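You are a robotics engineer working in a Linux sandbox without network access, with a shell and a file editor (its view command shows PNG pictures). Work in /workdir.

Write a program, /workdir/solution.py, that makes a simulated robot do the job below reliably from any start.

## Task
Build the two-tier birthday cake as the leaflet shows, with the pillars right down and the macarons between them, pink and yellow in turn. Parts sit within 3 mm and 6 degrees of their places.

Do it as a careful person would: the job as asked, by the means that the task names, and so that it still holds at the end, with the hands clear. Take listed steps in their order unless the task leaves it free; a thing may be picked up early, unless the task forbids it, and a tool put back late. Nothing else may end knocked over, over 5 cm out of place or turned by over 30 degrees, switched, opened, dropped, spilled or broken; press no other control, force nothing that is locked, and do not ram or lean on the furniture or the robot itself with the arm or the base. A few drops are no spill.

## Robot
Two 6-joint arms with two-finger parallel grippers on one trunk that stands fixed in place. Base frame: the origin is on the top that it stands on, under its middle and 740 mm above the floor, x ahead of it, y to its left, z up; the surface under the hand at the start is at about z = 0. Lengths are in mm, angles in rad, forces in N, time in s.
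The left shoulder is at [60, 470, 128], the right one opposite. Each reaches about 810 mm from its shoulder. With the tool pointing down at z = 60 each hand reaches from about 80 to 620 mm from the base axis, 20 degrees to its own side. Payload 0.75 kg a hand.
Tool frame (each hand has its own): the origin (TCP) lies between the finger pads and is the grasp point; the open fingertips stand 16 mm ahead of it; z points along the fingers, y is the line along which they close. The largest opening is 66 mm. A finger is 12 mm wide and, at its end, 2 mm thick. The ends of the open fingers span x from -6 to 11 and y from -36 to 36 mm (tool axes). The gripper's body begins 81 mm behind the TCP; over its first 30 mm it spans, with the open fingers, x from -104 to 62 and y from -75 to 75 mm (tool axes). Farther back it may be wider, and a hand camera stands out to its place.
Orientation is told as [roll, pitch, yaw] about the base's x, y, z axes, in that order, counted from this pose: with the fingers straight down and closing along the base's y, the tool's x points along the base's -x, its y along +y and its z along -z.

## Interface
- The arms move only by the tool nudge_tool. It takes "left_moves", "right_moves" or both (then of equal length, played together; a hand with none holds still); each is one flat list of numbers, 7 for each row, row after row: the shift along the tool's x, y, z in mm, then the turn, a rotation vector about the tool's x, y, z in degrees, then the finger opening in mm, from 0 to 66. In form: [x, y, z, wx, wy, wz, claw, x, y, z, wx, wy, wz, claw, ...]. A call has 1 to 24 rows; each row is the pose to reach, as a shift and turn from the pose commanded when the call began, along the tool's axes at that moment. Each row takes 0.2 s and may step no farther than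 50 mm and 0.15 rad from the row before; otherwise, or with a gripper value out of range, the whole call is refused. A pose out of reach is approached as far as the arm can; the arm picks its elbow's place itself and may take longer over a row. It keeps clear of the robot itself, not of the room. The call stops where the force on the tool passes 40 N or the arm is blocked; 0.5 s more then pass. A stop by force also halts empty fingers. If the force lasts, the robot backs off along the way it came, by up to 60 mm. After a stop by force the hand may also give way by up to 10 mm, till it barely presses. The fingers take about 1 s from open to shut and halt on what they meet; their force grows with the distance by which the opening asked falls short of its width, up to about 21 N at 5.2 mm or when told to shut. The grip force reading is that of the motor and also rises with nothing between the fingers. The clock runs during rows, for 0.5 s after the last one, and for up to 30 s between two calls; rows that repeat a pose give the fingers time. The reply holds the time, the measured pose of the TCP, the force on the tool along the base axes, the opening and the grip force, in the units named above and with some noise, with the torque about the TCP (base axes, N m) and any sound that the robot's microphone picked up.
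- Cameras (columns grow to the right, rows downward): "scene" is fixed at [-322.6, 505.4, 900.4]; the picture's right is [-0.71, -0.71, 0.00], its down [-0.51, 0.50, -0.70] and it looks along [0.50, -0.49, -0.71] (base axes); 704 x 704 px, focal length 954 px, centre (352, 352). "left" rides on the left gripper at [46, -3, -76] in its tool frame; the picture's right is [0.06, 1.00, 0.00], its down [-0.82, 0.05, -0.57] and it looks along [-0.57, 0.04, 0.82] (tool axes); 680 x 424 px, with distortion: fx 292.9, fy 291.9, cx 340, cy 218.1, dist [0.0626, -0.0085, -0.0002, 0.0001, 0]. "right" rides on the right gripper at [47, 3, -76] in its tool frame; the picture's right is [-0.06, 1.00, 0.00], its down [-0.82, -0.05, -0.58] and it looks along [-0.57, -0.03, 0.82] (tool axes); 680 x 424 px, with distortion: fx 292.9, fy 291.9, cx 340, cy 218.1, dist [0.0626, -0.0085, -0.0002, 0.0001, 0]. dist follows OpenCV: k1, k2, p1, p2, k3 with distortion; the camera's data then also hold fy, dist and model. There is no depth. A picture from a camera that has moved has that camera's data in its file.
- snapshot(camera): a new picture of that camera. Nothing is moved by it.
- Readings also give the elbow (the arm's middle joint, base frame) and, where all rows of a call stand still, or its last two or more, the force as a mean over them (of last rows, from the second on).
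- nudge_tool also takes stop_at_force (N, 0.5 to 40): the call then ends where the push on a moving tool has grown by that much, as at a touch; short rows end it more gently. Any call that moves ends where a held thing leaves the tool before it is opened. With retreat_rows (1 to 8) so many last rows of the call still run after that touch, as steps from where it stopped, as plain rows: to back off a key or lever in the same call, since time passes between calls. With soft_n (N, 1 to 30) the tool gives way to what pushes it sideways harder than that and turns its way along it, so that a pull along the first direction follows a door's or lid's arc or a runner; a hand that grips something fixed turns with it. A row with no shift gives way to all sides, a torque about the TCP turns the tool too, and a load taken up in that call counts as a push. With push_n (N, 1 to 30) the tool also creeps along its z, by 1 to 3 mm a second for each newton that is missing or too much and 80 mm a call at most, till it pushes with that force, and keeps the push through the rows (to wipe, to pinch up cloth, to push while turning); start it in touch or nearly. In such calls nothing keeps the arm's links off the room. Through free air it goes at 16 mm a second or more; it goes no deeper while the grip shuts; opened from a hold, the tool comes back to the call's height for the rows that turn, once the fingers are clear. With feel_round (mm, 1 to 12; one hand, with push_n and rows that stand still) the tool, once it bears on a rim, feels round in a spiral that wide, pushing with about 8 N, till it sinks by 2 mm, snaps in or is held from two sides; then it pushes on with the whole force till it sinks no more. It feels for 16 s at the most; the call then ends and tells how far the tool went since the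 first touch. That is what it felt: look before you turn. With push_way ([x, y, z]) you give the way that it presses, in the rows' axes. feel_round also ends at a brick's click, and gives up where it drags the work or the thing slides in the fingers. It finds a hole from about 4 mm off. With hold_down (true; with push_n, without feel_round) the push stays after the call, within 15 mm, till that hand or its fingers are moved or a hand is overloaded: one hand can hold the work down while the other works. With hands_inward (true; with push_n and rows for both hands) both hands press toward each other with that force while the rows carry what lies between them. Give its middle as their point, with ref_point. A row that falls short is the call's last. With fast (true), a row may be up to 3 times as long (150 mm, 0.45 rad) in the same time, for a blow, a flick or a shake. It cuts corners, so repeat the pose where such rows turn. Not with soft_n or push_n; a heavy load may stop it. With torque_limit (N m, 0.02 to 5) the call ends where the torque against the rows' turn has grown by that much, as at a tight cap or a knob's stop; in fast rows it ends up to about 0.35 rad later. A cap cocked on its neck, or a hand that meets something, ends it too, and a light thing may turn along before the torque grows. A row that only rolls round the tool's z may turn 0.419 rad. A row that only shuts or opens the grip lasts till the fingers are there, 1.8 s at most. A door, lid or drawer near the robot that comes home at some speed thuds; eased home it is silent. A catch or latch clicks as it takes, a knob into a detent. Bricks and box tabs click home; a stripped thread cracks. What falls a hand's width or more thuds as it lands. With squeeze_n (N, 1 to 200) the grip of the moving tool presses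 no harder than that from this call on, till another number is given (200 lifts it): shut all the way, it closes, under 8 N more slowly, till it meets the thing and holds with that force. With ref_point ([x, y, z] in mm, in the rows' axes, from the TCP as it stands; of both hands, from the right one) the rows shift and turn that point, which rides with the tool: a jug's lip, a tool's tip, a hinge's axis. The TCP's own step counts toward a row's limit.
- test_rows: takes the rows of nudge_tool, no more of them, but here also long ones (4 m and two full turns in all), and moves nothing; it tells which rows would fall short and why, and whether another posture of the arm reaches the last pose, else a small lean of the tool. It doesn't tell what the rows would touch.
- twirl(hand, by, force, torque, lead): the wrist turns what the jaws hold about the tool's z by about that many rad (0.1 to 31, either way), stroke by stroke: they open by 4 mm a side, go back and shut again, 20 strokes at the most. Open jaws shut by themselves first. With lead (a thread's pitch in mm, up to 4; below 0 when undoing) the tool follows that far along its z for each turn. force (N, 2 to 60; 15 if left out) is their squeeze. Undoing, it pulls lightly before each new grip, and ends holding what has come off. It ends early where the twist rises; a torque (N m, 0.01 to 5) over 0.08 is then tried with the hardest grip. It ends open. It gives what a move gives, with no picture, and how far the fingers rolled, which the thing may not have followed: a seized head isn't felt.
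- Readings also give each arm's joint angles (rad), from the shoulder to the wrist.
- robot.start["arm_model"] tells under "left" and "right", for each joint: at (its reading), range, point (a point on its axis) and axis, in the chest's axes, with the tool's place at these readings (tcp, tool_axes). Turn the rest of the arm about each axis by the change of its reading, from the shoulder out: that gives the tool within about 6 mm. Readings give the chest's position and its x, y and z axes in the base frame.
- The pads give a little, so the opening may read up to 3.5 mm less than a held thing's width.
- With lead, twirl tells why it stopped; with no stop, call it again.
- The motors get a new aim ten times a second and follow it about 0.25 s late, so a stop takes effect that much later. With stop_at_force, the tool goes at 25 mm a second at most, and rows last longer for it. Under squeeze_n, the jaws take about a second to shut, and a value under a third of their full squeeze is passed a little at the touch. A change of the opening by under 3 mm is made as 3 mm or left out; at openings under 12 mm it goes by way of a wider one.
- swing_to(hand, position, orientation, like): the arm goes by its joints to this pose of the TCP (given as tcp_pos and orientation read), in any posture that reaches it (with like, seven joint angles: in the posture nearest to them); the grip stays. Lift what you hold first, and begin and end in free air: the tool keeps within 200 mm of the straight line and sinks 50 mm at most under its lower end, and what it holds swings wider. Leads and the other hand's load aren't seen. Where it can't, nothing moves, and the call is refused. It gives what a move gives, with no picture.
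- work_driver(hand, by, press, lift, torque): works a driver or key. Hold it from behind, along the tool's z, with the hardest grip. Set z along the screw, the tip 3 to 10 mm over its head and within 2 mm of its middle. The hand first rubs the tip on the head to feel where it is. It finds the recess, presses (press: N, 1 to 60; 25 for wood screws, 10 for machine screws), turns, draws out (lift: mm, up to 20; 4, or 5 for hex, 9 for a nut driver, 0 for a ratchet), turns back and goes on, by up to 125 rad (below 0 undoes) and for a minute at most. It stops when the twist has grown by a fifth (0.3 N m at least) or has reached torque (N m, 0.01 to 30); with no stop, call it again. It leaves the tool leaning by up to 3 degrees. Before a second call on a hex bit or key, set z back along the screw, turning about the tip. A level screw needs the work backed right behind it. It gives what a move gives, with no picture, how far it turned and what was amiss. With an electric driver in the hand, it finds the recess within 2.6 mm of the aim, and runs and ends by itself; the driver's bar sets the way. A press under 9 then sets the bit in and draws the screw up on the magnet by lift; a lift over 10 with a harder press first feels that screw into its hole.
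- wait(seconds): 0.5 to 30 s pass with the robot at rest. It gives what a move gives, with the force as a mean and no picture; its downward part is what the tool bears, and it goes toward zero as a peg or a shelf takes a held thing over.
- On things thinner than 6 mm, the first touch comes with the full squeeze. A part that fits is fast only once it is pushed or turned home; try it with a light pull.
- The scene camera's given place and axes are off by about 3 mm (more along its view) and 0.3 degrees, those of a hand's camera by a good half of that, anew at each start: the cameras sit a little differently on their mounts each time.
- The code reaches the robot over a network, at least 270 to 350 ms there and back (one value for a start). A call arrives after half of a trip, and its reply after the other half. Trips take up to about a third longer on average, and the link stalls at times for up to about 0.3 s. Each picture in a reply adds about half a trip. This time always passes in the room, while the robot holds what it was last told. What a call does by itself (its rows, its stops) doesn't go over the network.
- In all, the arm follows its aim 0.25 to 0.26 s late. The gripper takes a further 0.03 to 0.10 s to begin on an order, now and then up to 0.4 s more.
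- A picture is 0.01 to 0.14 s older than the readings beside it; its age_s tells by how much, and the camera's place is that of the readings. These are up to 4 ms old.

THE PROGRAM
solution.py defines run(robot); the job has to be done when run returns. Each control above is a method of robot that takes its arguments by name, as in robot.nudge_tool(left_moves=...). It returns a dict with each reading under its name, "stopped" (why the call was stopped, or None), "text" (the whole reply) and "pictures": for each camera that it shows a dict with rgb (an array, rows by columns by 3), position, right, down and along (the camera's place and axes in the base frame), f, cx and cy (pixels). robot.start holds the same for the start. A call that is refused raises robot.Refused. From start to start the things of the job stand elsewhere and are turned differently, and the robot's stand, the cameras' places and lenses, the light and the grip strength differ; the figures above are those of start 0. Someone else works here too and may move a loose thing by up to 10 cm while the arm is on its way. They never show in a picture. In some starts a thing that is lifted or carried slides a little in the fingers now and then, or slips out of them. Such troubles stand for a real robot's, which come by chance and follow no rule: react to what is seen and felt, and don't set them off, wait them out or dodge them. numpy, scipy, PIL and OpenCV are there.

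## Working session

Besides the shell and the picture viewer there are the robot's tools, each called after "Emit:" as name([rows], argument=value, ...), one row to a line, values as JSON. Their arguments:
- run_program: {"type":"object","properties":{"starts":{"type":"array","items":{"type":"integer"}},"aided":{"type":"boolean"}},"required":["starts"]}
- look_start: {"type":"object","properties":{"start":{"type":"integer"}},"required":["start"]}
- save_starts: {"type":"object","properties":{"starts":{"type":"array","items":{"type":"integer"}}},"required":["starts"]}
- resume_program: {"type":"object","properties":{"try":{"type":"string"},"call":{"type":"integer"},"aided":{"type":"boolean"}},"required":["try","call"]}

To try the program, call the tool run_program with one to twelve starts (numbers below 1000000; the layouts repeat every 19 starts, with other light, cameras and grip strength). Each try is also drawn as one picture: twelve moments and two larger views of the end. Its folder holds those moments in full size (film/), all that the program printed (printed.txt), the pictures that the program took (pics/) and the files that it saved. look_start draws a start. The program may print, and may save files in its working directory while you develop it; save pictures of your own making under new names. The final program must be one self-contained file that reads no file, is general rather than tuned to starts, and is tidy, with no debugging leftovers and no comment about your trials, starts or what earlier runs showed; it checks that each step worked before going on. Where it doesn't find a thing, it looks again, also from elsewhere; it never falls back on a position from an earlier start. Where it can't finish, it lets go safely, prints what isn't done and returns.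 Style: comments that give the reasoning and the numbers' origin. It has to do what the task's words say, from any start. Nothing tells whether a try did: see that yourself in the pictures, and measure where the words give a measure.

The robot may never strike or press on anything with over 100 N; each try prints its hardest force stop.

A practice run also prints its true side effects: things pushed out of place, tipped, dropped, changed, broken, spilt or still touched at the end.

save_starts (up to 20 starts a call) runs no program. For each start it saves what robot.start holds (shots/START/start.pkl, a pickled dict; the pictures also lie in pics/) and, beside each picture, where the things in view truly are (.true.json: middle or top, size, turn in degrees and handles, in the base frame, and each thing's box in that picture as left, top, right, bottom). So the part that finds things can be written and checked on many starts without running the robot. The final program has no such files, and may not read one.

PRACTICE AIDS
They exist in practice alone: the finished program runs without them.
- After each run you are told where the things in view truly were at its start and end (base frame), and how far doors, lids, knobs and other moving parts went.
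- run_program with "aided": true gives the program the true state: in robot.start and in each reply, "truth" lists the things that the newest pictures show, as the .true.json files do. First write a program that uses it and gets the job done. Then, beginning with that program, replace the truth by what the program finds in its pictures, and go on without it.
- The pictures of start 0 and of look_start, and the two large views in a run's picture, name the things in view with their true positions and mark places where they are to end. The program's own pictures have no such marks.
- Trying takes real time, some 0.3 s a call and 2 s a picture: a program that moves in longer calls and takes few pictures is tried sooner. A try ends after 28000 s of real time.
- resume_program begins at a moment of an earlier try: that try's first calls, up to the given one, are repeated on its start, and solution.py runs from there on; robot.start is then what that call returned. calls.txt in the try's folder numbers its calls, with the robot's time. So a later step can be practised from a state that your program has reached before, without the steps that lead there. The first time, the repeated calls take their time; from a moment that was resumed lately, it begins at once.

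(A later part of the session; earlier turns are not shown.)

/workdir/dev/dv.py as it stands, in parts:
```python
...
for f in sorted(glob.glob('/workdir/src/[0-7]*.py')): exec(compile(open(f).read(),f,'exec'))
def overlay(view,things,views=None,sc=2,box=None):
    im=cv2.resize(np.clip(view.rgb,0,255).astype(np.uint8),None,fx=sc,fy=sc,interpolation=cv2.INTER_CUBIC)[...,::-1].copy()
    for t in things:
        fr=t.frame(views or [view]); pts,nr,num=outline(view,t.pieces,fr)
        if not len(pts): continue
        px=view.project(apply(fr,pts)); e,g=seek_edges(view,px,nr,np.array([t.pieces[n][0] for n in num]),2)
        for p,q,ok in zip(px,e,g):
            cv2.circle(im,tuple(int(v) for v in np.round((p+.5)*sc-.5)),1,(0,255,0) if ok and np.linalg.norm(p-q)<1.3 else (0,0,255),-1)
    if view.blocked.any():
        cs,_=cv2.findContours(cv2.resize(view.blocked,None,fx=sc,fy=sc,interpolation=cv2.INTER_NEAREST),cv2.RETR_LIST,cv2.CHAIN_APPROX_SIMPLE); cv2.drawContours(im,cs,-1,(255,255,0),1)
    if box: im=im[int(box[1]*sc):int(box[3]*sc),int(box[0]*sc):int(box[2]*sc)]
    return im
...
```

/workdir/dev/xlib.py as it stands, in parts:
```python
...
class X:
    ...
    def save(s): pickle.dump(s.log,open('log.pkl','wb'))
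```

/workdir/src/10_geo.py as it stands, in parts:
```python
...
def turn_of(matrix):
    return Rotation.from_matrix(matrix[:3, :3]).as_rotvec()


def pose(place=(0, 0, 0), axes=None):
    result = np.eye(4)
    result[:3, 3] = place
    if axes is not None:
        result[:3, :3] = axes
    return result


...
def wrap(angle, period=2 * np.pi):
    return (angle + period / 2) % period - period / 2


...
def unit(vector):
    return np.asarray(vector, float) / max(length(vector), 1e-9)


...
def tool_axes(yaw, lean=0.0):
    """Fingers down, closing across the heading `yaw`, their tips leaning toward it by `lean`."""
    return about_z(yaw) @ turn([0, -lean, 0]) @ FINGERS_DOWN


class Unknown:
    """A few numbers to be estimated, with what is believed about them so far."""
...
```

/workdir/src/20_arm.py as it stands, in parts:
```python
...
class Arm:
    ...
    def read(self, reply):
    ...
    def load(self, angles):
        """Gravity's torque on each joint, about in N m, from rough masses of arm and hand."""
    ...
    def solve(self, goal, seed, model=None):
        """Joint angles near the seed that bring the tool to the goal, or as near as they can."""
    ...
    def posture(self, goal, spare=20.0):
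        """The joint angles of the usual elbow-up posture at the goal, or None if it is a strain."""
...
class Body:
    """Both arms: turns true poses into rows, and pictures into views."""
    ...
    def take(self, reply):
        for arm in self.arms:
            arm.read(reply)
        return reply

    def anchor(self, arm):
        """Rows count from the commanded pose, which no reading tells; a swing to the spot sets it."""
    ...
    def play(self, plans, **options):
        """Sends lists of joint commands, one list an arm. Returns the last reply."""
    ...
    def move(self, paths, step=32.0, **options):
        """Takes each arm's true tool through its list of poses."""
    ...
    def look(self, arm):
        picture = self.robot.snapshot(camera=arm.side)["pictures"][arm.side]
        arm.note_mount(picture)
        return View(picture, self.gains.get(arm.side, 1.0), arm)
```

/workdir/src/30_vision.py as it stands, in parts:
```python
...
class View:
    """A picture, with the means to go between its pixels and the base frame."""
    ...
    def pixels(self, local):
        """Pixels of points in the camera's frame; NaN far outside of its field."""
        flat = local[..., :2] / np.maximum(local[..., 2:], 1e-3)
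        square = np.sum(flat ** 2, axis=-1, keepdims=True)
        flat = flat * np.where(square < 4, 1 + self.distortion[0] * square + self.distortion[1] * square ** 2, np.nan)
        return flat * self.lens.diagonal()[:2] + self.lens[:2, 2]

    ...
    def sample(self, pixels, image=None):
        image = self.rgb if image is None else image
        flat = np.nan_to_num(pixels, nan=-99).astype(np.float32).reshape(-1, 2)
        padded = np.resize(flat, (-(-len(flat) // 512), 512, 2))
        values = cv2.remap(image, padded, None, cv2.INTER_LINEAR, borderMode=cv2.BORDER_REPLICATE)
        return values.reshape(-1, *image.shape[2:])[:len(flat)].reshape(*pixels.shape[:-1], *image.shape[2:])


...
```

View /workdir/v/a.png

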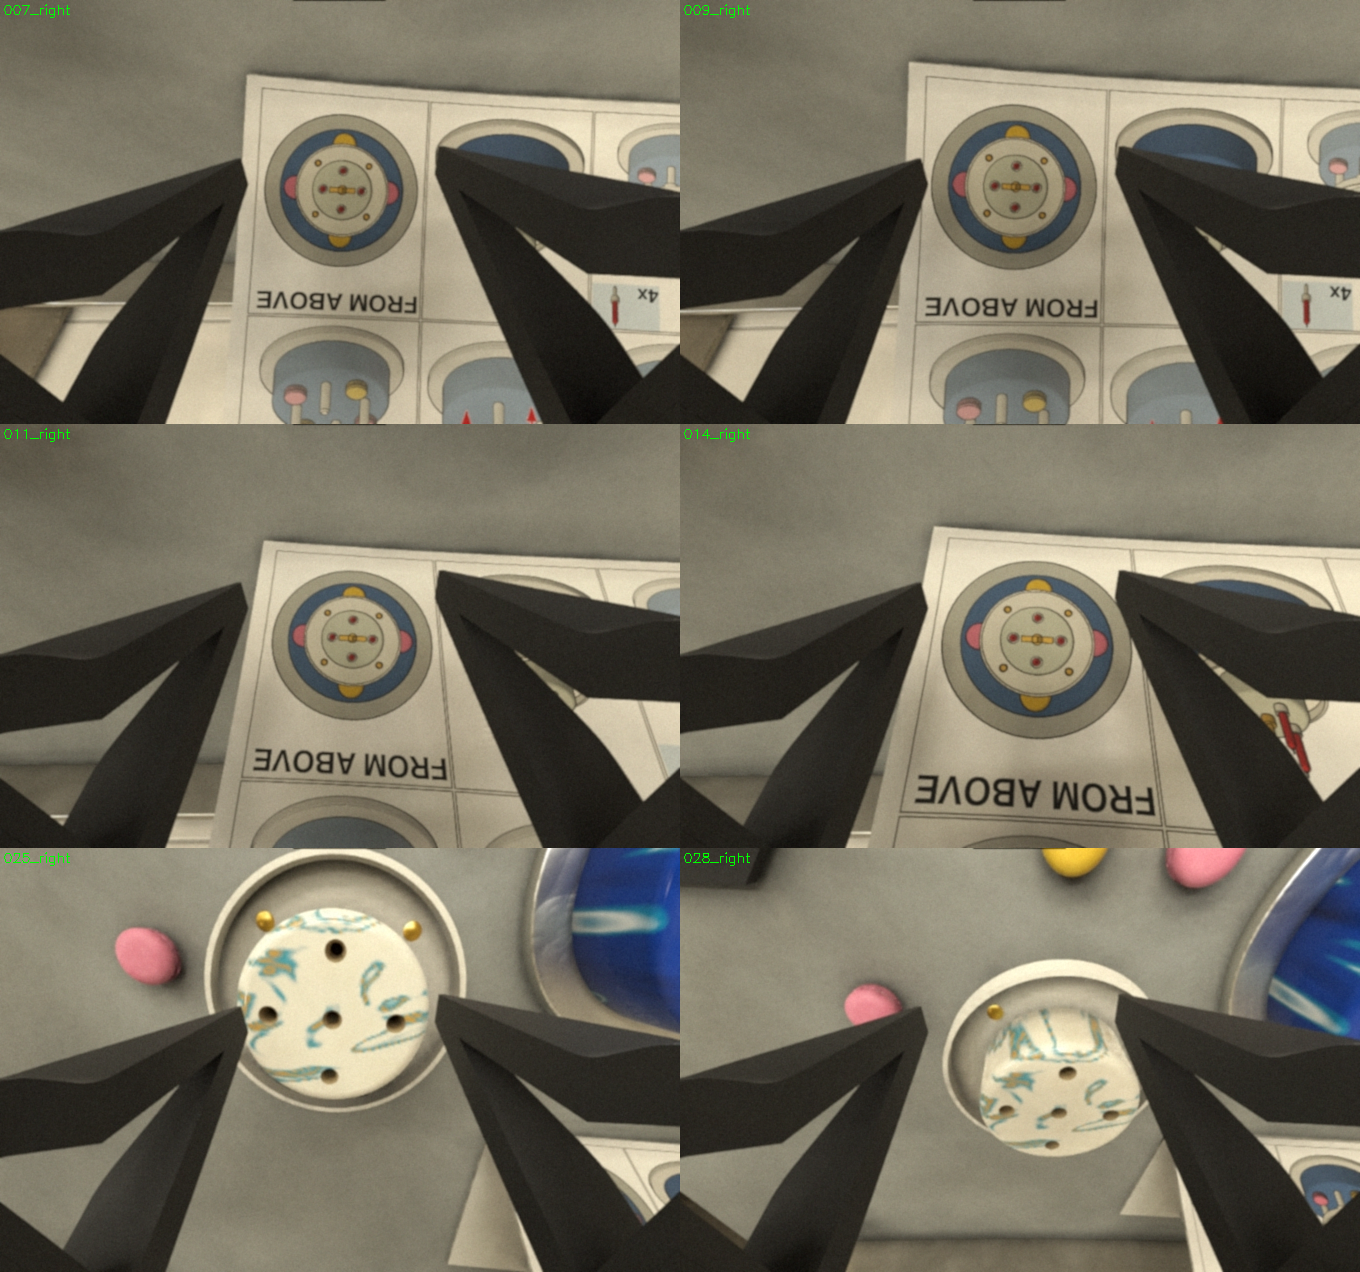

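View /workdir/v/b.png

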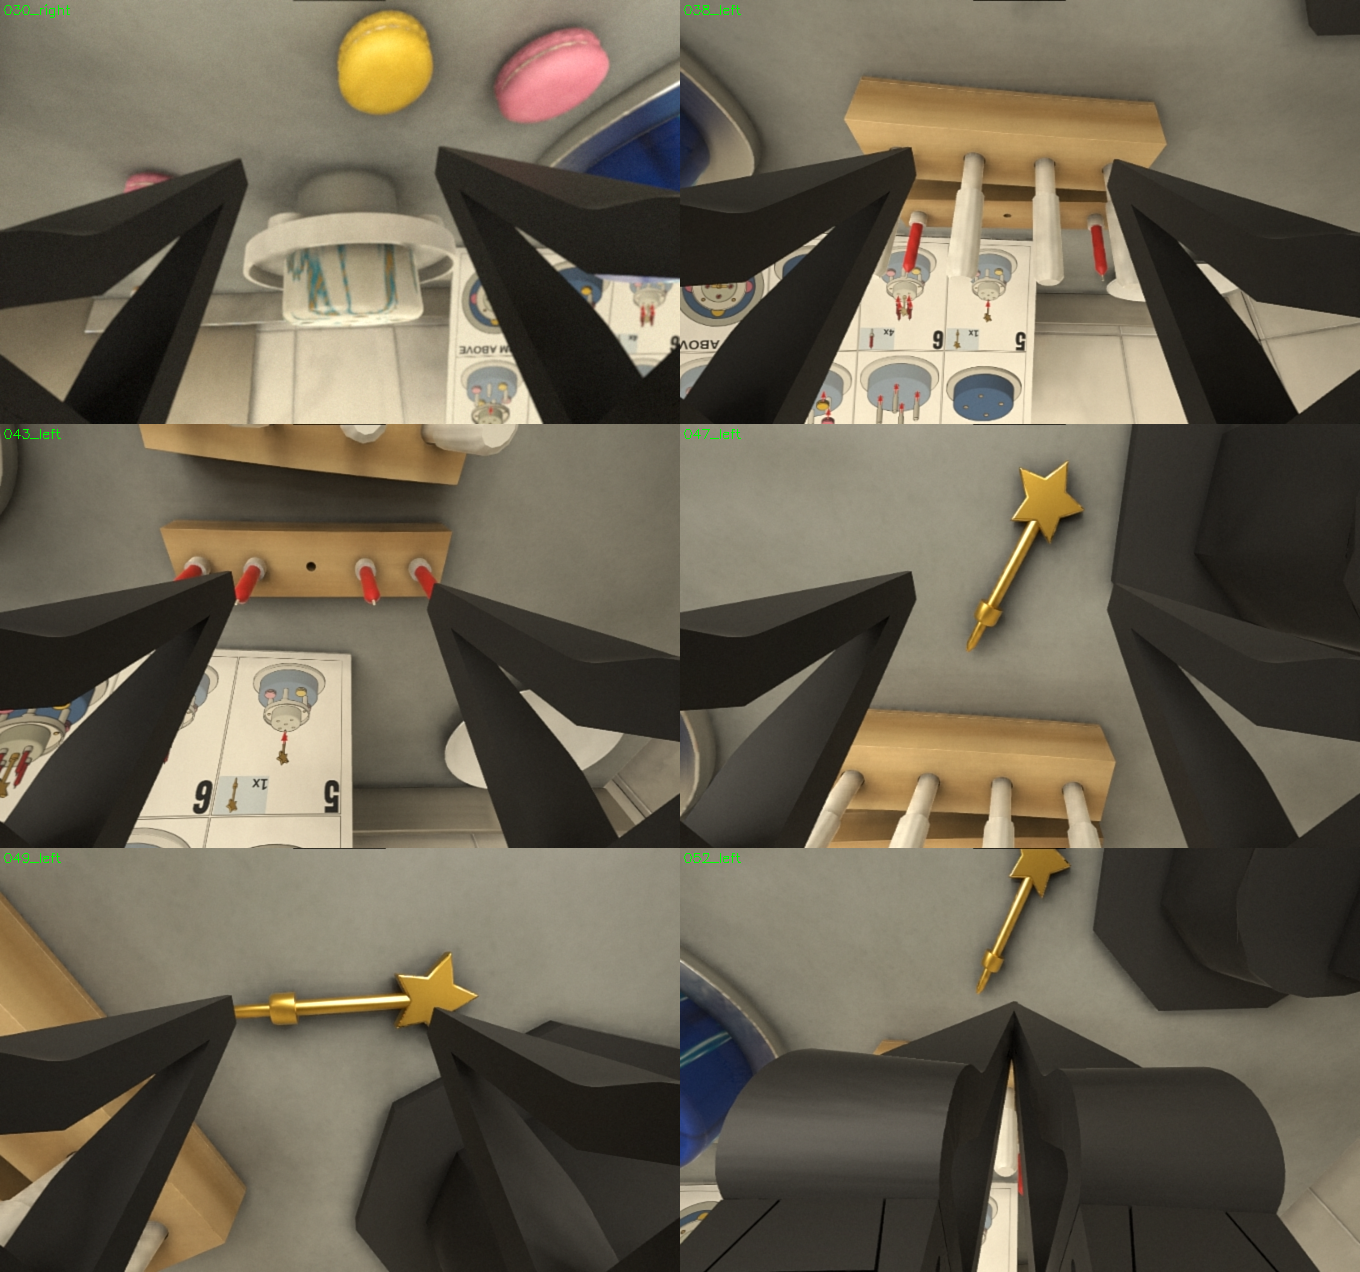

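```bash
cd /workdir && cat > dev/a9.py <<'EOF'
from dv import *
from scipy.optimize import least_squares
L=pickle.load(open('/workdir/runs/003_start18/log.pkl','rb'))
P=[o['pictures'][o['cam']] for o in L if 'cam' in o]
print(len(P),[ (o['tag'],o['cam']) for o in L if 'cam' in o])
ims=[]
for k in (1,2,3,4):
    v=View(P[k],1.0)
    # initial: centre + studs by hand
    c={1:(342,189),2:(336,187),3:(352,214),4:(358,215)}[k]
    st={1:[(318,162),(368,165),(366,216),(315,213)],2:[(309,158),(364,161),(362,215),(306,213)],3:[(327,188),(379,191),(379,240),(324,238)],4:[(327,186),(388,189),(389,247),(323,243)]}[k]
    und=cv2.undistortPoints(np.array(st,float).reshape(-1,1,2),v.lens,v.distortion)[:,0]
    a=56/2**.5
    H=cv2.getPerspectiveTransform(np.float32([(-a,-a),(a,-a),(a,a),(-a,a)]),und.astype(np.float32))
    def proj(H,xy):
        q=np.concatenate([xy,np.ones(xy.shape[:-1]+(1,))],-1)@H.T; return v.pixels(q/q[...,2:])
    g=cv2.GaussianBlur(v.raw.astype(np.float32).sum(2),(0,0),.5)
    th=np.linspace(0,2*np.pi,180,endpoint=False); d=np.c_[np.cos(th),np.sin(th)]
    for it in range(4):
        pts=[]
        for R,w in ((118,7 if it<1 else 3),(72,3),(95,4 if it<1 else 2)):
            rr=R+np.arange(-w,w,.1); px=proj(H,d[:,None]*rr[None,:,None]); s=v.sample(px,g)
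            if R==95: s=-np.abs(np.gradient(cv2.GaussianBlur(s,(7,1),2),axis=1))
            if R==72: s=-np.abs(np.gradient(cv2.GaussianBlur(s,(7,1),2),axis=1))
            b=s.argmin(1); pts.append(cv2.undistortPoints(px[np.arange(180),b].reshape(-1,1,2),v.lens,v.distortion)[:,0])
        def res(x):
            Hi=np.linalg.inv(np.r_[x[:8],1].reshape(3,3)); out=[]
            for p,R in zip(pts,(118,x[8],x[9])):
                q=np.c_[p,np.ones(len(p))]@Hi.T; out.append(np.linalg.norm(q[:,:2]/q[:,2:],axis=1)-R)
            q=np.c_[und,np.ones(4)]@Hi.T; q=q[:,:2]/q[:,2:]; out.append([wrap(np.arctan2(q[:,1],q[:,0])-np.pi/4,np.pi/2).sum()*100])
            return np.concatenate(out)
        r=least_squares(res,np.r_[H.ravel()[:8],72,95],loss='cauchy',f_scale=.4,x_scale='jac'); H=np.r_[r.x[:8],1].reshape(3,3)
    print(k,r.x[8:],np.median(abs(r.fun)))
    gx=np.arange(-125,125,.25); G=np.stack(np.meshgrid(gx,gx),-1); px=proj(H,G)
    ims.append(cv2.remap(v.raw,px.astype(np.float32),None,cv2.INTER_CUBIC).astype(float))
M=np.mean(ims,0); np.save('/workdir/v/leaf.npy',M)
M=np.clip(M+1.0*(M-cv2.GaussianBlur(M,(0,0),5)),0,255)
cv2.imwrite('/workdir/v/a.png',M[...,::-1].astype(np.uint8))
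EOF
cd dev && python3 a9.py
```

```text
21 [('', 'right'), ('', 'right'), ('', 'right'), ('', 'right'), ('', 'right'), ('', 'right'), ('', 'right'), ('', 'right'), ('', 'right'), ('', 'right'), ('', 'right'), ('', 'right'), ('', 'right'), ('', 'left'), ('', 'left'), ('', 'left'), ('', 'left'), ('', 'left'), ('', 'left'), ('', 'left'), ('', 'scene')]
1 [72.   96.07] 0.4263858445930566
2 [72.   96.14] 0.3546610928667633
3 [72.   95.96] 0.539449446081818
4 [72.   96.12] 0.37421093150767604
```

View /workdir/v/a.png

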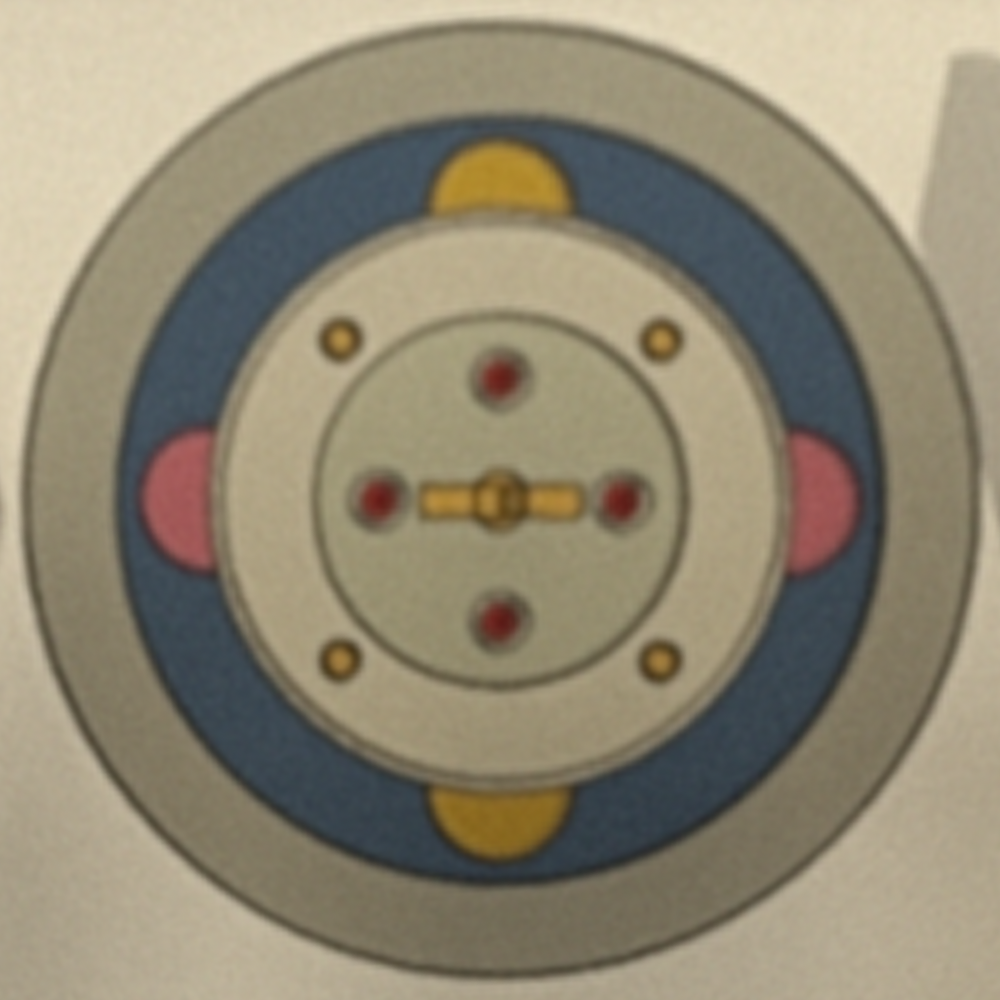

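```bash
cd /workdir
cat > dev/a10.py <<'EOF'
from dv import *
L=pickle.load(open('/workdir/runs/004_start3/log.pkl','rb')); S=L[0]
class Rb: start=S
B=Body(Rb)
print(B.left.limits.T, B.right.limits.T, B.left.axes, B.left.points, B.left.zero,sep='\n')
D={'left':[],'right':[]}
for o in L[1:]:
    if o['tag'] in('go',):
        prev={a.side:a.angles for a in B.arms}; B.take(o); h=o['hand']; a=B.left if h=='left' else B.right
        p,R=o['cmd'][h]; u=a.solve(pose(p,R),a.angles,a.as_read)
        D[h].append((a.angles-u,a.load(a.angles),np.sign(a.angles-prev[h])*(abs(a.angles-prev[h])>0.02)))
for h in D:
    d=np.array(D[h])
    for j in range(6):
        m=d[:,2,j]!=0; A=np.c_[d[m,1,j],d[m,2,j],np.ones(m.sum())]; x=np.linalg.lstsq(A,d[m,0,j]*1e3,rcond=None)[0]
        print(h,j,m.sum(),'load %.2f..%.2f'%(d[:,1,j].min(),d[:,1,j].max()),x,np.std(A@x-d[m,0,j]*1e3).round(1))
EOF
cd dev && python3 a10.py
```

```text
[[-3.05 -1.82  0.03 -3.05 -1.83 -3.05]
 [ 3.05  1.22  3.11  3.05  2.2   3.05]]
[[-3.05 -1.82  0.03 -3.05 -1.83 -3.05]
 [ 3.05  1.22  3.11  3.05  2.2   3.05]]
[[ 0.    0.   -1.  ]
 [ 0.77  0.64  0.  ]
 [ 0.77  0.64  0.  ]
 [-0.63  0.75 -0.21]
 [ 0.77  0.64 -0.  ]
 [ 0.01 -0.02  1.  ]]
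[[ 60.09 469.99  80.1 ]
 [ 60.09 469.99 128.1 ]
 [123.98 393.68 417.3 ]
 [249.55 243.85 459.6 ]
 [312.33 168.94 480.8 ]
 [310.93 170.64 376.1 ]]
[0.87 0.14 1.22 0.   1.8  0.87]
left 0 26 load 0.00..0.00 [ 0.   -4.95 -0.17] 1.5
left 1 25 load 1.58..8.38 [ 2.55 -9.45 -2.6 ] 10.2
left 2 26 load 3.03..3.70 [-30.12  -6.05 119.56] 12.2
left 3 24 load -0.20..0.32 [18.29 -1.12 -1.05] 2.2
left 4 26 load -0.14..0.33 [13.36 -2.48 -3.53] 6.8
left 5 26 load -0.00..0.00 [-6392.91    -5.21    -0.78] 3.6
right 0 34 load 0.00..0.00 [ 0.   -3.68 -0.15] 2.5
right 1 34 load 1.63..8.36 [ 2.1  -7.55  2.48] 7.3
right 2 35 load 3.16..3.69 [ 14.7   -8.23 -40.87] 8.3
right 3 33 load -0.32..0.32 [14.63 -1.78  0.2 ] 2.7
right 4 34 load -0.19..0.34 [-3.19 -1.81  1.68] 5.2
right 5 35 load -0.00..0.00 [31170.52    -5.11    -0.22] 3.3
```

```bash
cd /workdir && cat > build.sh <<'EOF'
#!/bin/sh
# build.sh            -> solution.py from src
# build.sh dev/x.py   -> src modules 0-7 + dev harness + experiment
cd /workdir
if [ -z "$1" ]; then cat src/*.py > solution.py; else cat src/[0-7]*.py dev/h.py "$@" > solution.py; fi
python3 -c "import ast;ast.parse(open('/workdir/solution.py').read())" && wc -l solution.py
EOF
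chmod +x build.sh
cat > dev/h.py <<'EOF'
# ---- dev harness ----
import pickle, time, traceback
np.set_printoptions(suppress=True,linewidth=220,precision=2)
def dbg(*a):
    with open('dbg.txt','a') as f: print(*a,file=f)
class Spy:
    """wraps robot: keeps all replies and truth"""
    def __init__(s,r): s.r=r; s.start=r.start; s.Refused=r.Refused; s.truth={}; s.log=[]; s.t=0; s.note(r.start); s.n=0
    def note(s,o):
        names={t['name'] for t in o.get('truth',[])}
        for n in names: s.truth[n]=[t for t in o['truth'] if t['name']==n]
        s.t=o.get('time_s',s.t)
    def __getattr__(s,n):
        f=getattr(s.r,n)
        def g(**k):
            o=f(**k); s.note(o); s.n+=1; s.last=o; return o
        return g
def eye(arm,target,dist,yaw,lean,pixel=(340,130)):
    ax=tool_axes(yaw,lean); cam=arm.camera
    ray=cam[:3,:3]@unit([(pixel[0]-340)/292,(pixel[1]-218)/292,1])
    return pose(np.array(target)-ax@(cam[:3,3]+ray*dist),ax)
def rep(B,arm,goal,tag):
    T=arm.tool
    dbg('%-10s %s t%.1f miss'%(tag,arm.side[0],B.robot.t),T[:3,3]-goal[:3,3],np.degrees(turn_of(T[:3,:3]@goal[:3,:3].T)),'dq',(arm.angles-arm.solve(goal,arm.angles))*1e3,'q',arm.angles,'F',arm.force,'gap',arm.gap)
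def table_gain(view):
    px=view.raw[:130].reshape(-1,3).astype(float)
    return px
EOF
cat > dev/e4.py <<'EOF'
def run(robot):
    R=Spy(robot); B=Body(R); V={}
    try: body(R,B,V)
    finally: pickle.dump((B.arms,V,R.truth),open('log.pkl','wb'))
def body(R,B,V):
    L,Rt=B.left,B.right
    for a in B.arms: B.anchor(a); rep(B,a,a.tool,'anchor')
    tr=lambda n,k=0: np.array(R.truth[n][k]['centre'])
    cake=tr('large blue cake'); cake[2]=70
    def go(a,g,tag,settle=False):
        q=a.posture(g)
        if q is None: dbg('no posture',tag,g[:3,3]); return False
        B.move({a:[g]}); rep(B,a,g,tag)
        if settle:
            for k in range(3): B.move({a:[g]},step=12); rep(B,a,g,'  again')
        return True
    def see(a,g,tag,settle=False):
        if go(a,g,tag,settle): V.setdefault(tag,[]).append(B.look(a))
    park={L:pose([230,300,300],tool_axes(-.5)),Rt:pose([230,-300,300],tool_axes(.5))}
    B.move({a:[park[a]] for a in B.arms})
    for a,s in((L,-1),(Rt,1)):
        for yaw,lean,d,px in((1.0,0,270,(340,130)),(1.0,.5,300,(340,130)),(0.2,.3,260,(300,130)),(1.9,.2,260,(380,130)),(1.2,.2,200,(340,130)),(0.6,-.1,230,(340,150))):
            see(a,eye(a,cake,d,s*yaw,lean,px),'big',True)
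        go(a,park[a],'park')
    P=np.mean([t['centre'] for t in R.truth['white cake pillar']],0); C=np.mean([t['centre'] for t in R.truth['red candle']],0); S=tr('gold star topper')
    for yaw,lean,d in((0,.1,230),(0,.3,200),(-.5,.2,220),(-1.2,0,220)): see(L,eye(L,P,d,yaw,lean),'pillar')
    for yaw,lean,d in((-1.2,0,220),(-.6,.2,220),(0,.1,200),(0,.25,230)): see(L,eye(L,C,d,yaw,lean),'candle')
    for yaw,lean,d in((0,0,230),(0,0,160),(-.6,.2,190),(-1.5,0,170),(-1.5,.4,190)): see(L,eye(L,S,d,yaw,lean,(340,110)),'star')
    go(L,park[L],'park')
    for t in R.truth['yellow macaron'][:1]+R.truth['pink macaron'][1:]:
        for yaw,lean,d in((0.5,0,230),(1.3,.3,200)): see(Rt,eye(Rt,t['centre'],d,yaw,lean),'mac')
    go(Rt,park[Rt],'park')
    # own fingers
    for op in (55,44,36,28,20,14,8,0):
        for a in B.arms: a.opening=op
        B.play({a:[a.command]*3 for a in B.arms})
        for a in B.arms: V.setdefault('own',[]).append(B.look(a))
        dbg('gap',op,L.gap,Rt.gap)
    L.opening=20; Rt.opening=66
    spot=np.array([270,70,250.])
    for yaw in (-2.2,-1.4,-.6,0.2,1.0):
        if not go(L,pose(spot,tool_axes(yaw,0.0)),'show'): continue
        for lean,d in((.9,230),(.55,230)):
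            g=eye(Rt,spot+[0,0,45],d,1.3,lean,(340,130))
            if go(Rt,g,'hand'): V.setdefault('hand',[]).append((B.look(Rt),L.angles.copy(),L.gap))
    L.opening=66; B.play({L:[L.command]*3}); V['hand'].append((B.look(Rt),L.angles.copy(),L.gap))
EOF
./build.sh dev/e4.py
```

```text
707 solution.py
```

Emit:
run_program(starts=[3], aided=true)

```text
start 3: the program crashed; ended at 184 s after 132 calls; force stops 0; side effects: none; picture: runs/007_start3/film.png
truly, at the start (base frame, mm): large blue cake middle [328.0, 19.0, 35.0], turned -87.0 degrees; white cake pillar middle [191.0, 356.0, 59.0], turned -99.0 degrees; white cake pillar middle [184.0, 312.0, 59.0], turned -99.0 degrees; white cake pillar middle [176.0, 267.0, 59.0], turned -99.0 degrees; white cake pillar middle [169.0, 223.0, 59.0], turned -99.0 degrees; pink macaron middle [94.0, -97.0, 11.0], turned -152.0 degrees; yellow macaron middle [136.0, -255.0, 11.0], turned -123.0 degrees; pink macaron middle [268.0, -364.0, 11.0], turned -86.0 degrees; yellow macaron middle [210.0, -200.0, 11.0], turned -115.0 degrees; small white cake middle [315.0, -212.0, 69.0], turned -92.0 degrees; red candle middle [290.0, 344.0, 45.0], turned -90.0 degrees; red candle middle [291.0, 304.0, 45.0], turned -90.0 degrees; red candle middle [291.0, 224.0, 45.0], turned -90.0 degrees; red candle middle [291.0, 184.0, 45.0], turned -90.0 degrees; gold star topper middle [433.0, 282.0, 6.0], turned -87.0 degrees; steel riser ring middle [315.0, -212.0, 25.0], turned -92.0 degrees
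truly, at the end (base frame, mm): large blue cake middle [328.0, 19.0, 35.0], turned -87.0 degrees; white cake pillar middle [191.0, 356.0, 59.0], turned -99.0 degrees; white cake pillar middle [184.0, 312.0, 59.0], turned -99.0 degrees; white cake pillar middle [176.0, 267.0, 59.0], turned -99.0 degrees; white cake pillar middle [169.0, 223.0, 59.0], turned -99.0 degrees; pink macaron middle [94.0, -97.0, 11.0], turned -152.0 degrees; yellow macaron middle [136.0, -255.0, 11.0], turned -123.0 degrees; pink macaron middle [268.0, -364.0, 11.0], turned -86.0 degrees; yellow macaron middle [210.0, -200.0, 11.0], turned -115.0 degrees; small white cake middle [315.0, -212.0, 69.0], turned -92.0 degrees; red candle middle [290.0, 344.0, 45.0], turned -90.0 degrees; red candle middle [291.0, 304.0, 45.0], turned -90.0 degrees; red candle middle [291.0, 224.0, 45.0], turned -90.0 degrees; red candle middle [291.0, 184.0, 45.0], turned -90.0 degrees; gold star topper middle [433.0, 282.0, 6.0], turned -87.0 degrees; candle block middle [291.0, 264.0, 13.0], turned -90.0 degrees
Traceback (most recent call last):
  File "solution.py", line 665, in run
    finally: pickle.dump((B.arms,V,R.truth),open('log.pkl','wb'))
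             ~~~~~~~~~~~^^^^^^^^^^^^^^^^^^^^^^^^^^^^^^^^^^^^^^^^^
_pickle.PicklingError: Can't pickle <class '<run_path>.Arm'>: import of module '<run_path>' failed
```

```bash
cd /workdir && cat >> dev/h.py <<'EOF'
def dump(obj,name):
    class P(pickle.Pickler):
        def persistent_id(s,o):
            if isinstance(o,type) and globals().get(o.__name__) is o and o.__module__==Unknown.__module__: return o.__name__
            if isinstance(o,Spy): return 'None'
            if type(o).__name__=='Robot': return 'None'
    with open(name,'wb') as f: P(f).dump(obj)
def load(name):
    class U(pickle.Unpickler):
        def persistent_load(s,n): return globals().get(n)
    with open(name,'rb') as f: return U(f).load()
EOF
sed -i "s|^def overlay|exec(open('/workdir/dev/h.py').read())\ndef overlay|" dev/dv.py
sed -i "s|pickle.dump((B.arms,V,R.truth),open('log.pkl','wb'))|dump((B.arms,V,R.truth),'log.pkl')|" dev/e4.py
cut -c1-175 runs/007_start3/dbg.txt | head -70
```

```text
anchor     l t0.9 miss [0. 0. 0.] [0. 0. 0.] dq [0. 0. 0. 0. 0. 0.] q [0.87 0.13 1.22 0.   1.81 0.87] F [-0.3  0.4 -0.8] gap 66.0
anchor     r t1.9 miss [0. 0. 0.] [0. 0. 0.] dq [0. 0. 0. 0. 0. 0.] q [ 0.89  0.19  1.3  -0.    1.67  0.88] F [-1.9 -1.7 -1. ] gap 66.0
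big        l t7.5 miss [1.2  1.37 0.45] [ 0.19 -0.08 -0.  ] dq [-2.36 -0.04 -1.5  -3.08  3.64 -3.31] q [ 1.04  0.52  0.74 -0.    1.88  0.04] F [-1.3  4.5 -2.6] gap 66.0
  again    l t8.6 miss [ 1.3  -0.23 -0.65] [-0.1  -0.06 -0.11] dq [-2.04  1.51 -0.3  -0.08 -3.21 -4.06] q [ 1.04  0.52  0.74 -0.    1.88  0.04] F [ 0.6 -1.   0.7] gap 66.0
  again    l t9.7 miss [-1.6   0.37 -1.15] [ 0.43  0.28 -0.23] dq [ 2.31  1.82  0.98  0.38  6.19 -1.57] q [1.04 0.52 0.74 0.   1.89 0.04] F [ 1.6 -1.6  0.4] gap 66.0
  again    l t10.7 miss [-0.4  -0.83  2.15] [-0.36  0.04 -0.12] dq [ 0.01  1.16 -9.49  4.    3.17 -0.75] q [1.04 0.52 0.73 0.   1.88 0.04] F [-0.7 -0.3 -1.4] gap 66.0
big        l t13.4 miss [1.63 0.55 1.2 ] [ 0.01 -0.12  0.17] dq [-3.81  0.21 -3.9  -1.36  2.79 -0.97] q [ 1.07 -0.23  1.89 -0.04  0.98  0.09] F [ 1.  -0.9  1.2] gap 66.0
  again    l t14.5 miss [1.33 0.85 0.1 ] [-0.09 -0.18  0.17] dq [-3.31 -1.89  2.44 -1.99 -3.42 -0.  ] q [ 1.07 -0.23  1.9  -0.05  0.98  0.09] F [ 0.6 -2.3  0.2] gap 66.0
  again    l t15.5 miss [-1.37 -0.95 -2.8 ] [ 0.39  0.25 -0.17] dq [ 4.37  5.84  1.2  -0.09  0.99  1.52] q [ 1.08 -0.23  1.9  -0.04  0.98  0.09] F [-0.8  1.3 -0.8] gap 66.0
  again    l t16.7 miss [0.13 0.85 1.4 ] [-0.39  0.29  0.15] dq [-5.62 -4.58  0.7   9.79  0.2  -4.37] q [ 1.07 -0.24  1.9  -0.03  0.98  0.08] F [-0.7 -0.7 -1. ] gap 66.0
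big        l t20.1 miss [ 0.41  0.16 -0.58] [ 0.11 -0.02 -0.2 ] dq [-0.87  0.45  1.33 -0.36 -1.22 -4.14] q [ 1.24  0.19  1.39 -0.26  1.42  1.06] F [-0.3  2.2 -0.7] gap 66.0
  again    l t21.1 miss [-0.49 -0.14  0.22] [-0.11  0.02  0.31] dq [ 1.17 -0.22 -0.42 -0.04  0.71  6.7 ] q [ 1.24  0.19  1.39 -0.26  1.42  1.07] F [-0.5  3.  -0.9] gap 66.0
  again    l t22.1 miss [-0.29 -1.04  0.12] [-0.13 -0.09  0.02] dq [ 1.84  1.44 -1.99 -1.19 -1.46  2.75] q [ 1.25  0.19  1.39 -0.26  1.42  1.07] F [-0.1  1.7 -0.1] gap 66.0
  again    l t23.2 miss [ 0.11 -0.24 -0.98] [ 0.38 -0.08 -0.34] dq [ 1.07  3.76 -1.9  -2.55  2.51 -5.76] q [ 1.24  0.19  1.39 -0.26  1.42  1.06] F [ 0.6 -2.4  0.3] gap 66.0
big        l t27.9 miss [-0.7  -0.03  0.01] [0.09 0.09 0.15] dq [ 1.33 -0.23  0.18 -0.2   1.55  4.26] q [ 0.91  0.26  1.24  0.17  1.53 -0.99] F [-2.4  2.3 -1.6] gap 66.0
  again    l t28.9 miss [ 0.2  -0.53  0.21] [-0.07  0.14  0.03] dq [-0.82  2.41 -3.92  2.74  2.04  0.33] q [ 0.9   0.26  1.24  0.17  1.54 -0.99] F [-2.2  2.3 -1.3] gap 66.0
  again    l t30.0 miss [ 0.2  -0.53 -1.09] [-0.13 -0.19 -0.07] dq [ 0.91 -0.92  5.12 -1.19 -7.86 -1.7 ] q [ 0.9   0.25  1.25  0.17  1.53 -1.  ] F [ 3.2 -3.1  1.2] gap 66.0
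  again    l t31.0 miss [ 0.4  -0.03 -1.09] [ 0.09 -0.27 -0.18] dq [ 1.25 -0.06  3.36 -4.38 -4.53 -3.04] q [ 0.91  0.26  1.25  0.16  1.53 -1.  ] F [ 0.4  2.  -1.2] gap 66.0
big        l t34.2 miss [ 0.41 -0.73  0.7 ] [-0.26 -0.28 -0.14] dq [ 0.64 -1.58  0.85 -1.35 -5.66 -1.91] q [ 1.01  0.31  1.34  0.04  1.3  -0.2 ] F [1.1 0.3 0.6] gap 66.0
  again    l t35.2 miss [ 0.21 -0.83  0.2 ] [-0.21 -0.08 -0.06] dq [ 0.17  0.19 -0.4   0.99 -3.68 -1.07] q [ 1.01  0.31  1.33  0.04  1.3  -0.2 ] F [-0.8  2.  -1.2] gap 66.0
  again    l t36.2 miss [ 0.41 -0.73  0.2 ] [-0.21 -0.08 -0.06] dq [-0.33  0.27 -0.52  1.09 -3.62 -1.59] q [ 1.01  0.31  1.33  0.04  1.3  -0.2 ] F [-1.7  1.7 -1.5] gap 66.0
  again    l t37.3 miss [ 1.01 -0.23  0.1 ] [-0.05 -0.2  -0.02] dq [-0.58  0.87 -1.35 -2.32 -2.01 -0.9 ] q [ 1.01  0.31  1.33  0.04  1.3  -0.2 ] F [-1.6  0.6 -0.7] gap 66.0
no posture big [305.12  31.26 210.42]
park       l t40.9 miss [-0.4  0.  -0.1] [-0.23 -0.07 -0.17] dq [-0.53 -3.34  3.1   2.11 -3.47 -3.05] q [ 0.78 -0.37  1.7   0.    1.8   0.28] F [ 1.2 -0.2  0.6] gap 66.0
no posture big [305.26 -12.59 251.24]
big        r t43.5 miss [-0.37  0.73 -1.8 ] [-0.09  0.18 -0.23] dq [ 2.04  3.84  0.95 -1.27 -1.6   7.19] q [ 1.13 -0.12  1.79 -0.08  0.98  0.16] F [1.  0.3 1.2] gap 66.0
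  again    r t44.6 miss [-0.47  0.23 -0.5 ] [-0.24 -0.27  0.32] dq [ 3.24  0.93  0.39 -4.92  0.31 -2.25] q [ 1.13 -0.12  1.79 -0.08  0.99  0.15] F [-0.2  0.1 -0.8] gap 66.0
  again    r t45.6 miss [ 0.43 -0.27 -0.  ] [-0.2   0.01  0.35] dq [ -2.58   1.32  -2.37   3.6    3.63 -10.46] q [ 1.13 -0.12  1.78 -0.07  0.99  0.14] F [ 0.4  0.5 -1.1] gap 6
  again    r t46.7 miss [0.53 0.63 1.4 ] [ 0.33 -0.33  0.23] dq [-0.36 -2.13  0.21 -0.65 -6.08 -4.44] q [ 1.13 -0.13  1.79 -0.07  0.98  0.15] F [1.3 2.1 0.8] gap 66.0
big        r t50.0 miss [ 0.3  -1.04  0.23] [-0.11 -0.02 -0.21] dq [-0.58 -2.31  3.28 -1.26  1.47  2.43] q [ 1.33  0.61  0.71 -0.27  1.68  1.08] F [-1.  -3.9 -2. ] gap 66.0
  again    r t51.1 miss [ 0.2  -0.14  1.13] [-0.11 -0.02 -0.32] dq [  0.13   5.46 -13.54  -1.93  10.87   2.51] q [ 1.33  0.62  0.7  -0.27  1.69  1.08] F [-1.2 -5.6 -2.9] gap 6
  again    r t52.1 miss [-0.2   0.15 -2.27] [ 0.1   0.08 -0.2 ] dq [-0.02 -3.16 13.14  1.55 -9.88  6.61] q [ 1.33  0.61  0.73 -0.27  1.67  1.08] F [1.5 4.8 1.5] gap 66.0
  again    r t53.1 miss [-0.3  -0.54 -1.27] [-0.02  0.11 -0.17] dq [-0.21 -3.55 10.19  1.58 -4.74  4.59] q [ 1.33  0.61  0.72 -0.27  1.68  1.08] F [-0.8 -1.4 -0.6] gap 66.0
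no posture big [380.75 -36.7  228.95]
big        r t56.6 miss [-0.2   1.6   1.52] [ 0.07 -0.15  0.15] dq [  2.47   3.52 -10.44  -1.64   4.65  -0.01] q [ 1.05  0.44  1.13  0.03  1.38 -0.15] F [0.5 1.2 1.4] gap 66.0
  again    r t57.8 miss [-0.8   0.2  -1.98] [-0.21  0.08  0.23] dq [ 1.58  2.36  2.3  -0.13 -0.63 -2.48] q [ 1.05  0.43  1.14  0.03  1.37 -0.16] F [1.5 3.1 0.1] gap 66.0
  again    r t58.8 miss [0.7  1.2  0.32] [ 0.14 -0.11  0.16] dq [-0.04  3.22 -5.83  0.06 -0.42 -2.91] q [ 1.05  0.43  1.14  0.03  1.37 -0.16] F [-0.3  0.2 -1.9] gap 66.0
  again    r t59.9 miss [1.8  0.9  2.02] [ 0.61 -0.48  0.01] dq [ -1.56  -3.81   1.18  -1.46 -10.76  -2.1 ] q [ 1.05  0.43  1.14  0.03  1.36 -0.16] F [2.4 3.8 2. ] gap 66.0
no posture big [305.45   6.37 211.58]
park       r t63.6 miss [-1.4  1.   0.6] [ 0.11 -0.2   0.06] dq [ 8.05 -2.83  0.28 -1.21 -1.27  6.77] q [ 0.79 -0.37  1.7  -0.    1.81  0.29] F [1.5 1.2 1.5] gap 66.0
pillar     l t65.9 miss [-0.3  -0.75  1.19] [-0.11  0.06  0.1 ] dq [ 1.14  0.95 -4.64  1.5   2.36  2.65] q [ 1.25 -0.55  2.18 -0.09  1.48  1.26] F [ 0.1 -0.6 -0.3] gap 66.0
pillar     l t68.0 miss [-0.87 -0.99 -1.22] [0.16 0.17 0.17] dq [ 2.18  7.24 -0.97  2.69 -1.77  5.26] q [ 1.51 -0.56  2.34 -0.3   1.36  1.57] F [0.1 0.  1. ] gap 66.0
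pillar     l t70.7 miss [-0.75  0.08  0.82] [ 0.03  0.05 -0.06] dq [ 3.68 -0.81 -2.48  0.44  4.33  2.09] q [ 1.28 -0.72  2.33 -0.14  1.39  0.8 ] F [-0.1  0.  -1.5] gap 66.0
pillar     l t73.8 miss [ 0.1  -0.27 -1.83] [0.33 0.25 0.06] dq [ 0.01  6.8   1.69  0.34 -1.22  0.99] q [ 0.97 -0.54  2.2   0.    1.49 -0.23] F [-0.9  0.7 -1.8] gap 66.0
candle     l t76.4 miss [-0.91 -0.89  0.05] [ 0.11  0.35 -0.17] dq [ 2.7   3.45 -3.52  2.5   5.98 -0.75] q [ 0.7  -0.21  1.97  0.    1.39 -0.5 ] F [-2.1  0.5 -1.4] gap 66.0
candle     l t79.3 miss [ 0.9 -0.6  0.7] [ 0.03 -0.16  0.02] dq [ 1.12  2.21 -3.77 -2.76  0.05  2.1 ] q [ 0.79 -0.43  2.2  -0.04  1.18  0.2 ] F [ 1.1 -0.9  0.1] gap 66.0
candle     l t82.3 miss [ 0.06  0.78 -0.25] [ 0.   -0.06  0.11] dq [-1.4  -1.91  2.75 -0.87 -1.44  0.94] q [ 0.85 -0.24  2.08 -0.08  1.24  0.87] F [-1.3  1.7 -0.4] gap 66.0
candle     l t84.4 miss [-0.05 -0.25  0.11] [-0.    0.11 -0.  ] dq [-0.68  1.19 -1.69  1.99  1.25 -1.39] q [ 1.04 -0.37  2.14 -0.22  1.25  1.1 ] F [ 1.7 -1.1 -0.6] gap 66.0
star       l t87.5 miss [-0.53 -0.34  1.14] [-0.11 -0.17 -0.  ] dq [ 1.16 -4.08  1.76  0.38 -1.26  1.08] q [0.48 0.18 1.59 0.   1.37 0.48] F [-2.4  0.8 -1.1] gap 66.0
star       l t89.9 miss [0.6  0.19 0.92] [-0.11  0.17 -0.23] dq [-2.5   1.37 -5.36  3.33  5.83 -7.72] q [0.46 0.3  1.66 0.   1.19 0.45] F [-0.6 -0.3  0.4] gap 66.0
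star       l t92.8 miss [ 0.44 -0.19 -1.61] [0.13 0.19 0.4 ] dq [ 1.02  5.58 -1.93 -2.57  0.05  9.2 ] q [ 0.44  0.07  1.9   0.03  0.97 -0.17] F [ 1.7 -1.8  0.4] gap 66.0
star       l t96.4 miss [-0.45 -1.02  0.75] [ 0.01 -0.17 -0.23] dq [ 3.38 -2.24  0.69 -1.66 -1.01 -0.02] q [ 0.48  0.27  1.66 -0.    1.21 -1.03] F [-0.9  1.1 -0.3] gap 66.0
star       l t98.9 miss [ 0.5  -0.02 -1.13] [ 0.01 -0.16  0.3 ] dq [ 0.44  0.49  3.52  0.71 -8.34  2.25] q [ 0.18  0.14  1.88  0.45  1.06 -1.52] F [ 2.1  0.1 -0.2] gap 66.0
park       l t102.6 miss [-0.3  0.4  2. ] [-0.14 -0.25 -0.17] dq [ 0.87 -3.05 -4.35 -1.44  2.6  -2.48] q [ 0.79 -0.37  1.7  -0.    1.81  0.28] F [ 0.5  0.8 -1.3] gap 66.0
mac        r t105.1 miss [1.11 0.75 0.24] [-0.04  0.31 -0.06] dq [-8.85  4.9  -4.37  5.11  1.52 -9.01] q [ 1.31 -0.46  2.26  0.01  1.34  0.81] F [-0.6  0.4  0.9] gap 66.0
mac        r t108.4 miss [0.34 0.24 1.75] [ 0.07 -0.19 -0.45] dq [ 6.17 -2.6  -4.52 -7.87  4.29 16.88] q [ 1.18 -0.79  2.61  0.04  1.03 -0.13] F [0.2 0.4 1.5] gap 66.0
mac        r t111.8 miss [-0.34 -0.26 -2.  ] [-0.14  0.25 -0.17] dq [-0.24  3.87  4.12 -0.11 -3.    2.78] q [ 0.47 -0.47  2.28 -0.    1.34 -0.02] F [-1.7 -1.1 -1.9] gap 66.0
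mac        r t115.1 miss [ 0.42 -0.43 -0.55] [-0.14  0.15  0.03] dq [ 0.06  4.43 -1.5  -2.52 -0.37  0.31] q [ 0.01 -0.53  2.48  0.32  1.13 -1.42] F [-0.3 -0.1  1.6] gap 66.0
park       r t118.4 miss [-1.1 -0.4 -0.7] [-0.18  0.1   0.29] dq [ 2.98 -1.72  3.83 -1.11  1.34 -2.28] q [ 0.79 -0.37  1.7  -0.    1.81  0.28] F [-1.2 -0.9 -2. ] gap 66.0
gap 55 55.0 55.0
gap 44 44.0 44.0
gap 36 36.0 36.0
gap 28 28.0 28.0
gap 20 20.0 20.0
gap 14 14.0 14.0
gap 8 8.0 8.0
gap 0 0.0 0.0
show       l t143.2 miss [ 1.8  0.1 -0.1] [-0.23 -0.12  0.06] dq [-3.64 -0.7   1.42  0.05 -5.2  -2.62] q [ 1.08  0.35  1.03 -0.    1.77 -1.12] F [-0.9  3.6 -1.1] gap 20.0
hand       r t146.7 miss [-1.02 -0.68  0.55] [-0.15  0.3   0.14] dq [-0.71 -0.58 -3.37  4.63  9.02 -0.92] q [ 1.11 -0.19  1.58  0.2   0.88 -0.25] F [-0.9 -1.5 -1.3] gap 66.0
hand       r t149.3 miss [-1.33 -0.75  1.49] [ 0.14 -0.14 -0.12] dq [ 3.55 -5.33  3.38 -4.   -1.55  3.81] q [ 1.15  0.24  0.73  0.07  1.62 -0.12] F [-1.2 -3.9 -3.3] gap 66.0
```

```bash
cd /workdir && sed -i "s|'big',True)|'big')|; s|(1.2,.2,200,(340,130)),(0.6,-.1,230,(340,150))|(1.2,.25,200,(340,130)),(0.6,.15,230,(340,100)),(1.2,.7,260,(340,100))|" dev/e4.py && ./build.sh dev/e4.py
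```

```text
718 solution.py
```

Emit:
run_program(starts=[3], aided=true)

```text
start 3: the program ran to its end; ended at 172 s after 116 calls; force stops 0; side effects: none; picture: runs/008_start3/film.png
truly, at the start (base frame, mm): large blue cake middle [328.0, 19.0, 35.0], turned -87.0 degrees; white cake pillar middle [191.0, 356.0, 59.0], turned -99.0 degrees; white cake pillar middle [184.0, 312.0, 59.0], turned -99.0 degrees; white cake pillar middle [176.0, 267.0, 59.0], turned -99.0 degrees; white cake pillar middle [169.0, 223.0, 59.0], turned -99.0 degrees; pink macaron middle [94.0, -97.0, 11.0], turned -152.0 degrees; yellow macaron middle [136.0, -255.0, 11.0], turned -123.0 degrees; pink macaron middle [268.0, -364.0, 11.0], turned -86.0 degrees; yellow macaron middle [210.0, -200.0, 11.0], turned -115.0 degrees; small white cake middle [315.0, -212.0, 69.0], turned -92.0 degrees; red candle middle [290.0, 344.0, 45.0], turned -90.0 degrees; red candle middle [291.0, 304.0, 45.0], turned -90.0 degrees; red candle middle [291.0, 224.0, 45.0], turned -90.0 degrees; red candle middle [291.0, 184.0, 45.0], turned -90.0 degrees; gold star topper middle [433.0, 282.0, 6.0], turned -87.0 degrees; steel riser ring middle [315.0, -212.0, 25.0], turned -92.0 degrees
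truly, at the end (base frame, mm): large blue cake middle [328.0, 19.0, 35.0], turned -87.0 degrees; white cake pillar middle [191.0, 356.0, 59.0], turned -99.0 degrees; white cake pillar middle [184.0, 312.0, 59.0], turned -99.0 degrees; white cake pillar middle [176.0, 267.0, 59.0], turned -99.0 degrees; white cake pillar middle [169.0, 223.0, 59.0], turned -99.0 degrees; pink macaron middle [94.0, -97.0, 11.0], turned -152.0 degrees; yellow macaron middle [136.0, -255.0, 11.0], turned -123.0 degrees; pink macaron middle [268.0, -364.0, 11.0], turned -86.0 degrees; yellow macaron middle [210.0, -200.0, 11.0], turned -115.0 degrees; small white cake middle [315.0, -212.0, 69.0], turned -92.0 degrees; red candle middle [290.0, 344.0, 45.0], turned -90.0 degrees; red candle middle [291.0, 304.0, 45.0], turned -90.0 degrees; red candle middle [291.0, 224.0, 45.0], turned -90.0 degrees; red candle middle [291.0, 184.0, 45.0], turned -90.0 degrees; gold star topper middle [433.0, 282.0, 6.0], turned -87.0 degrees; candle block middle [291.0, 264.0, 13.0], turned -90.0 degrees
```

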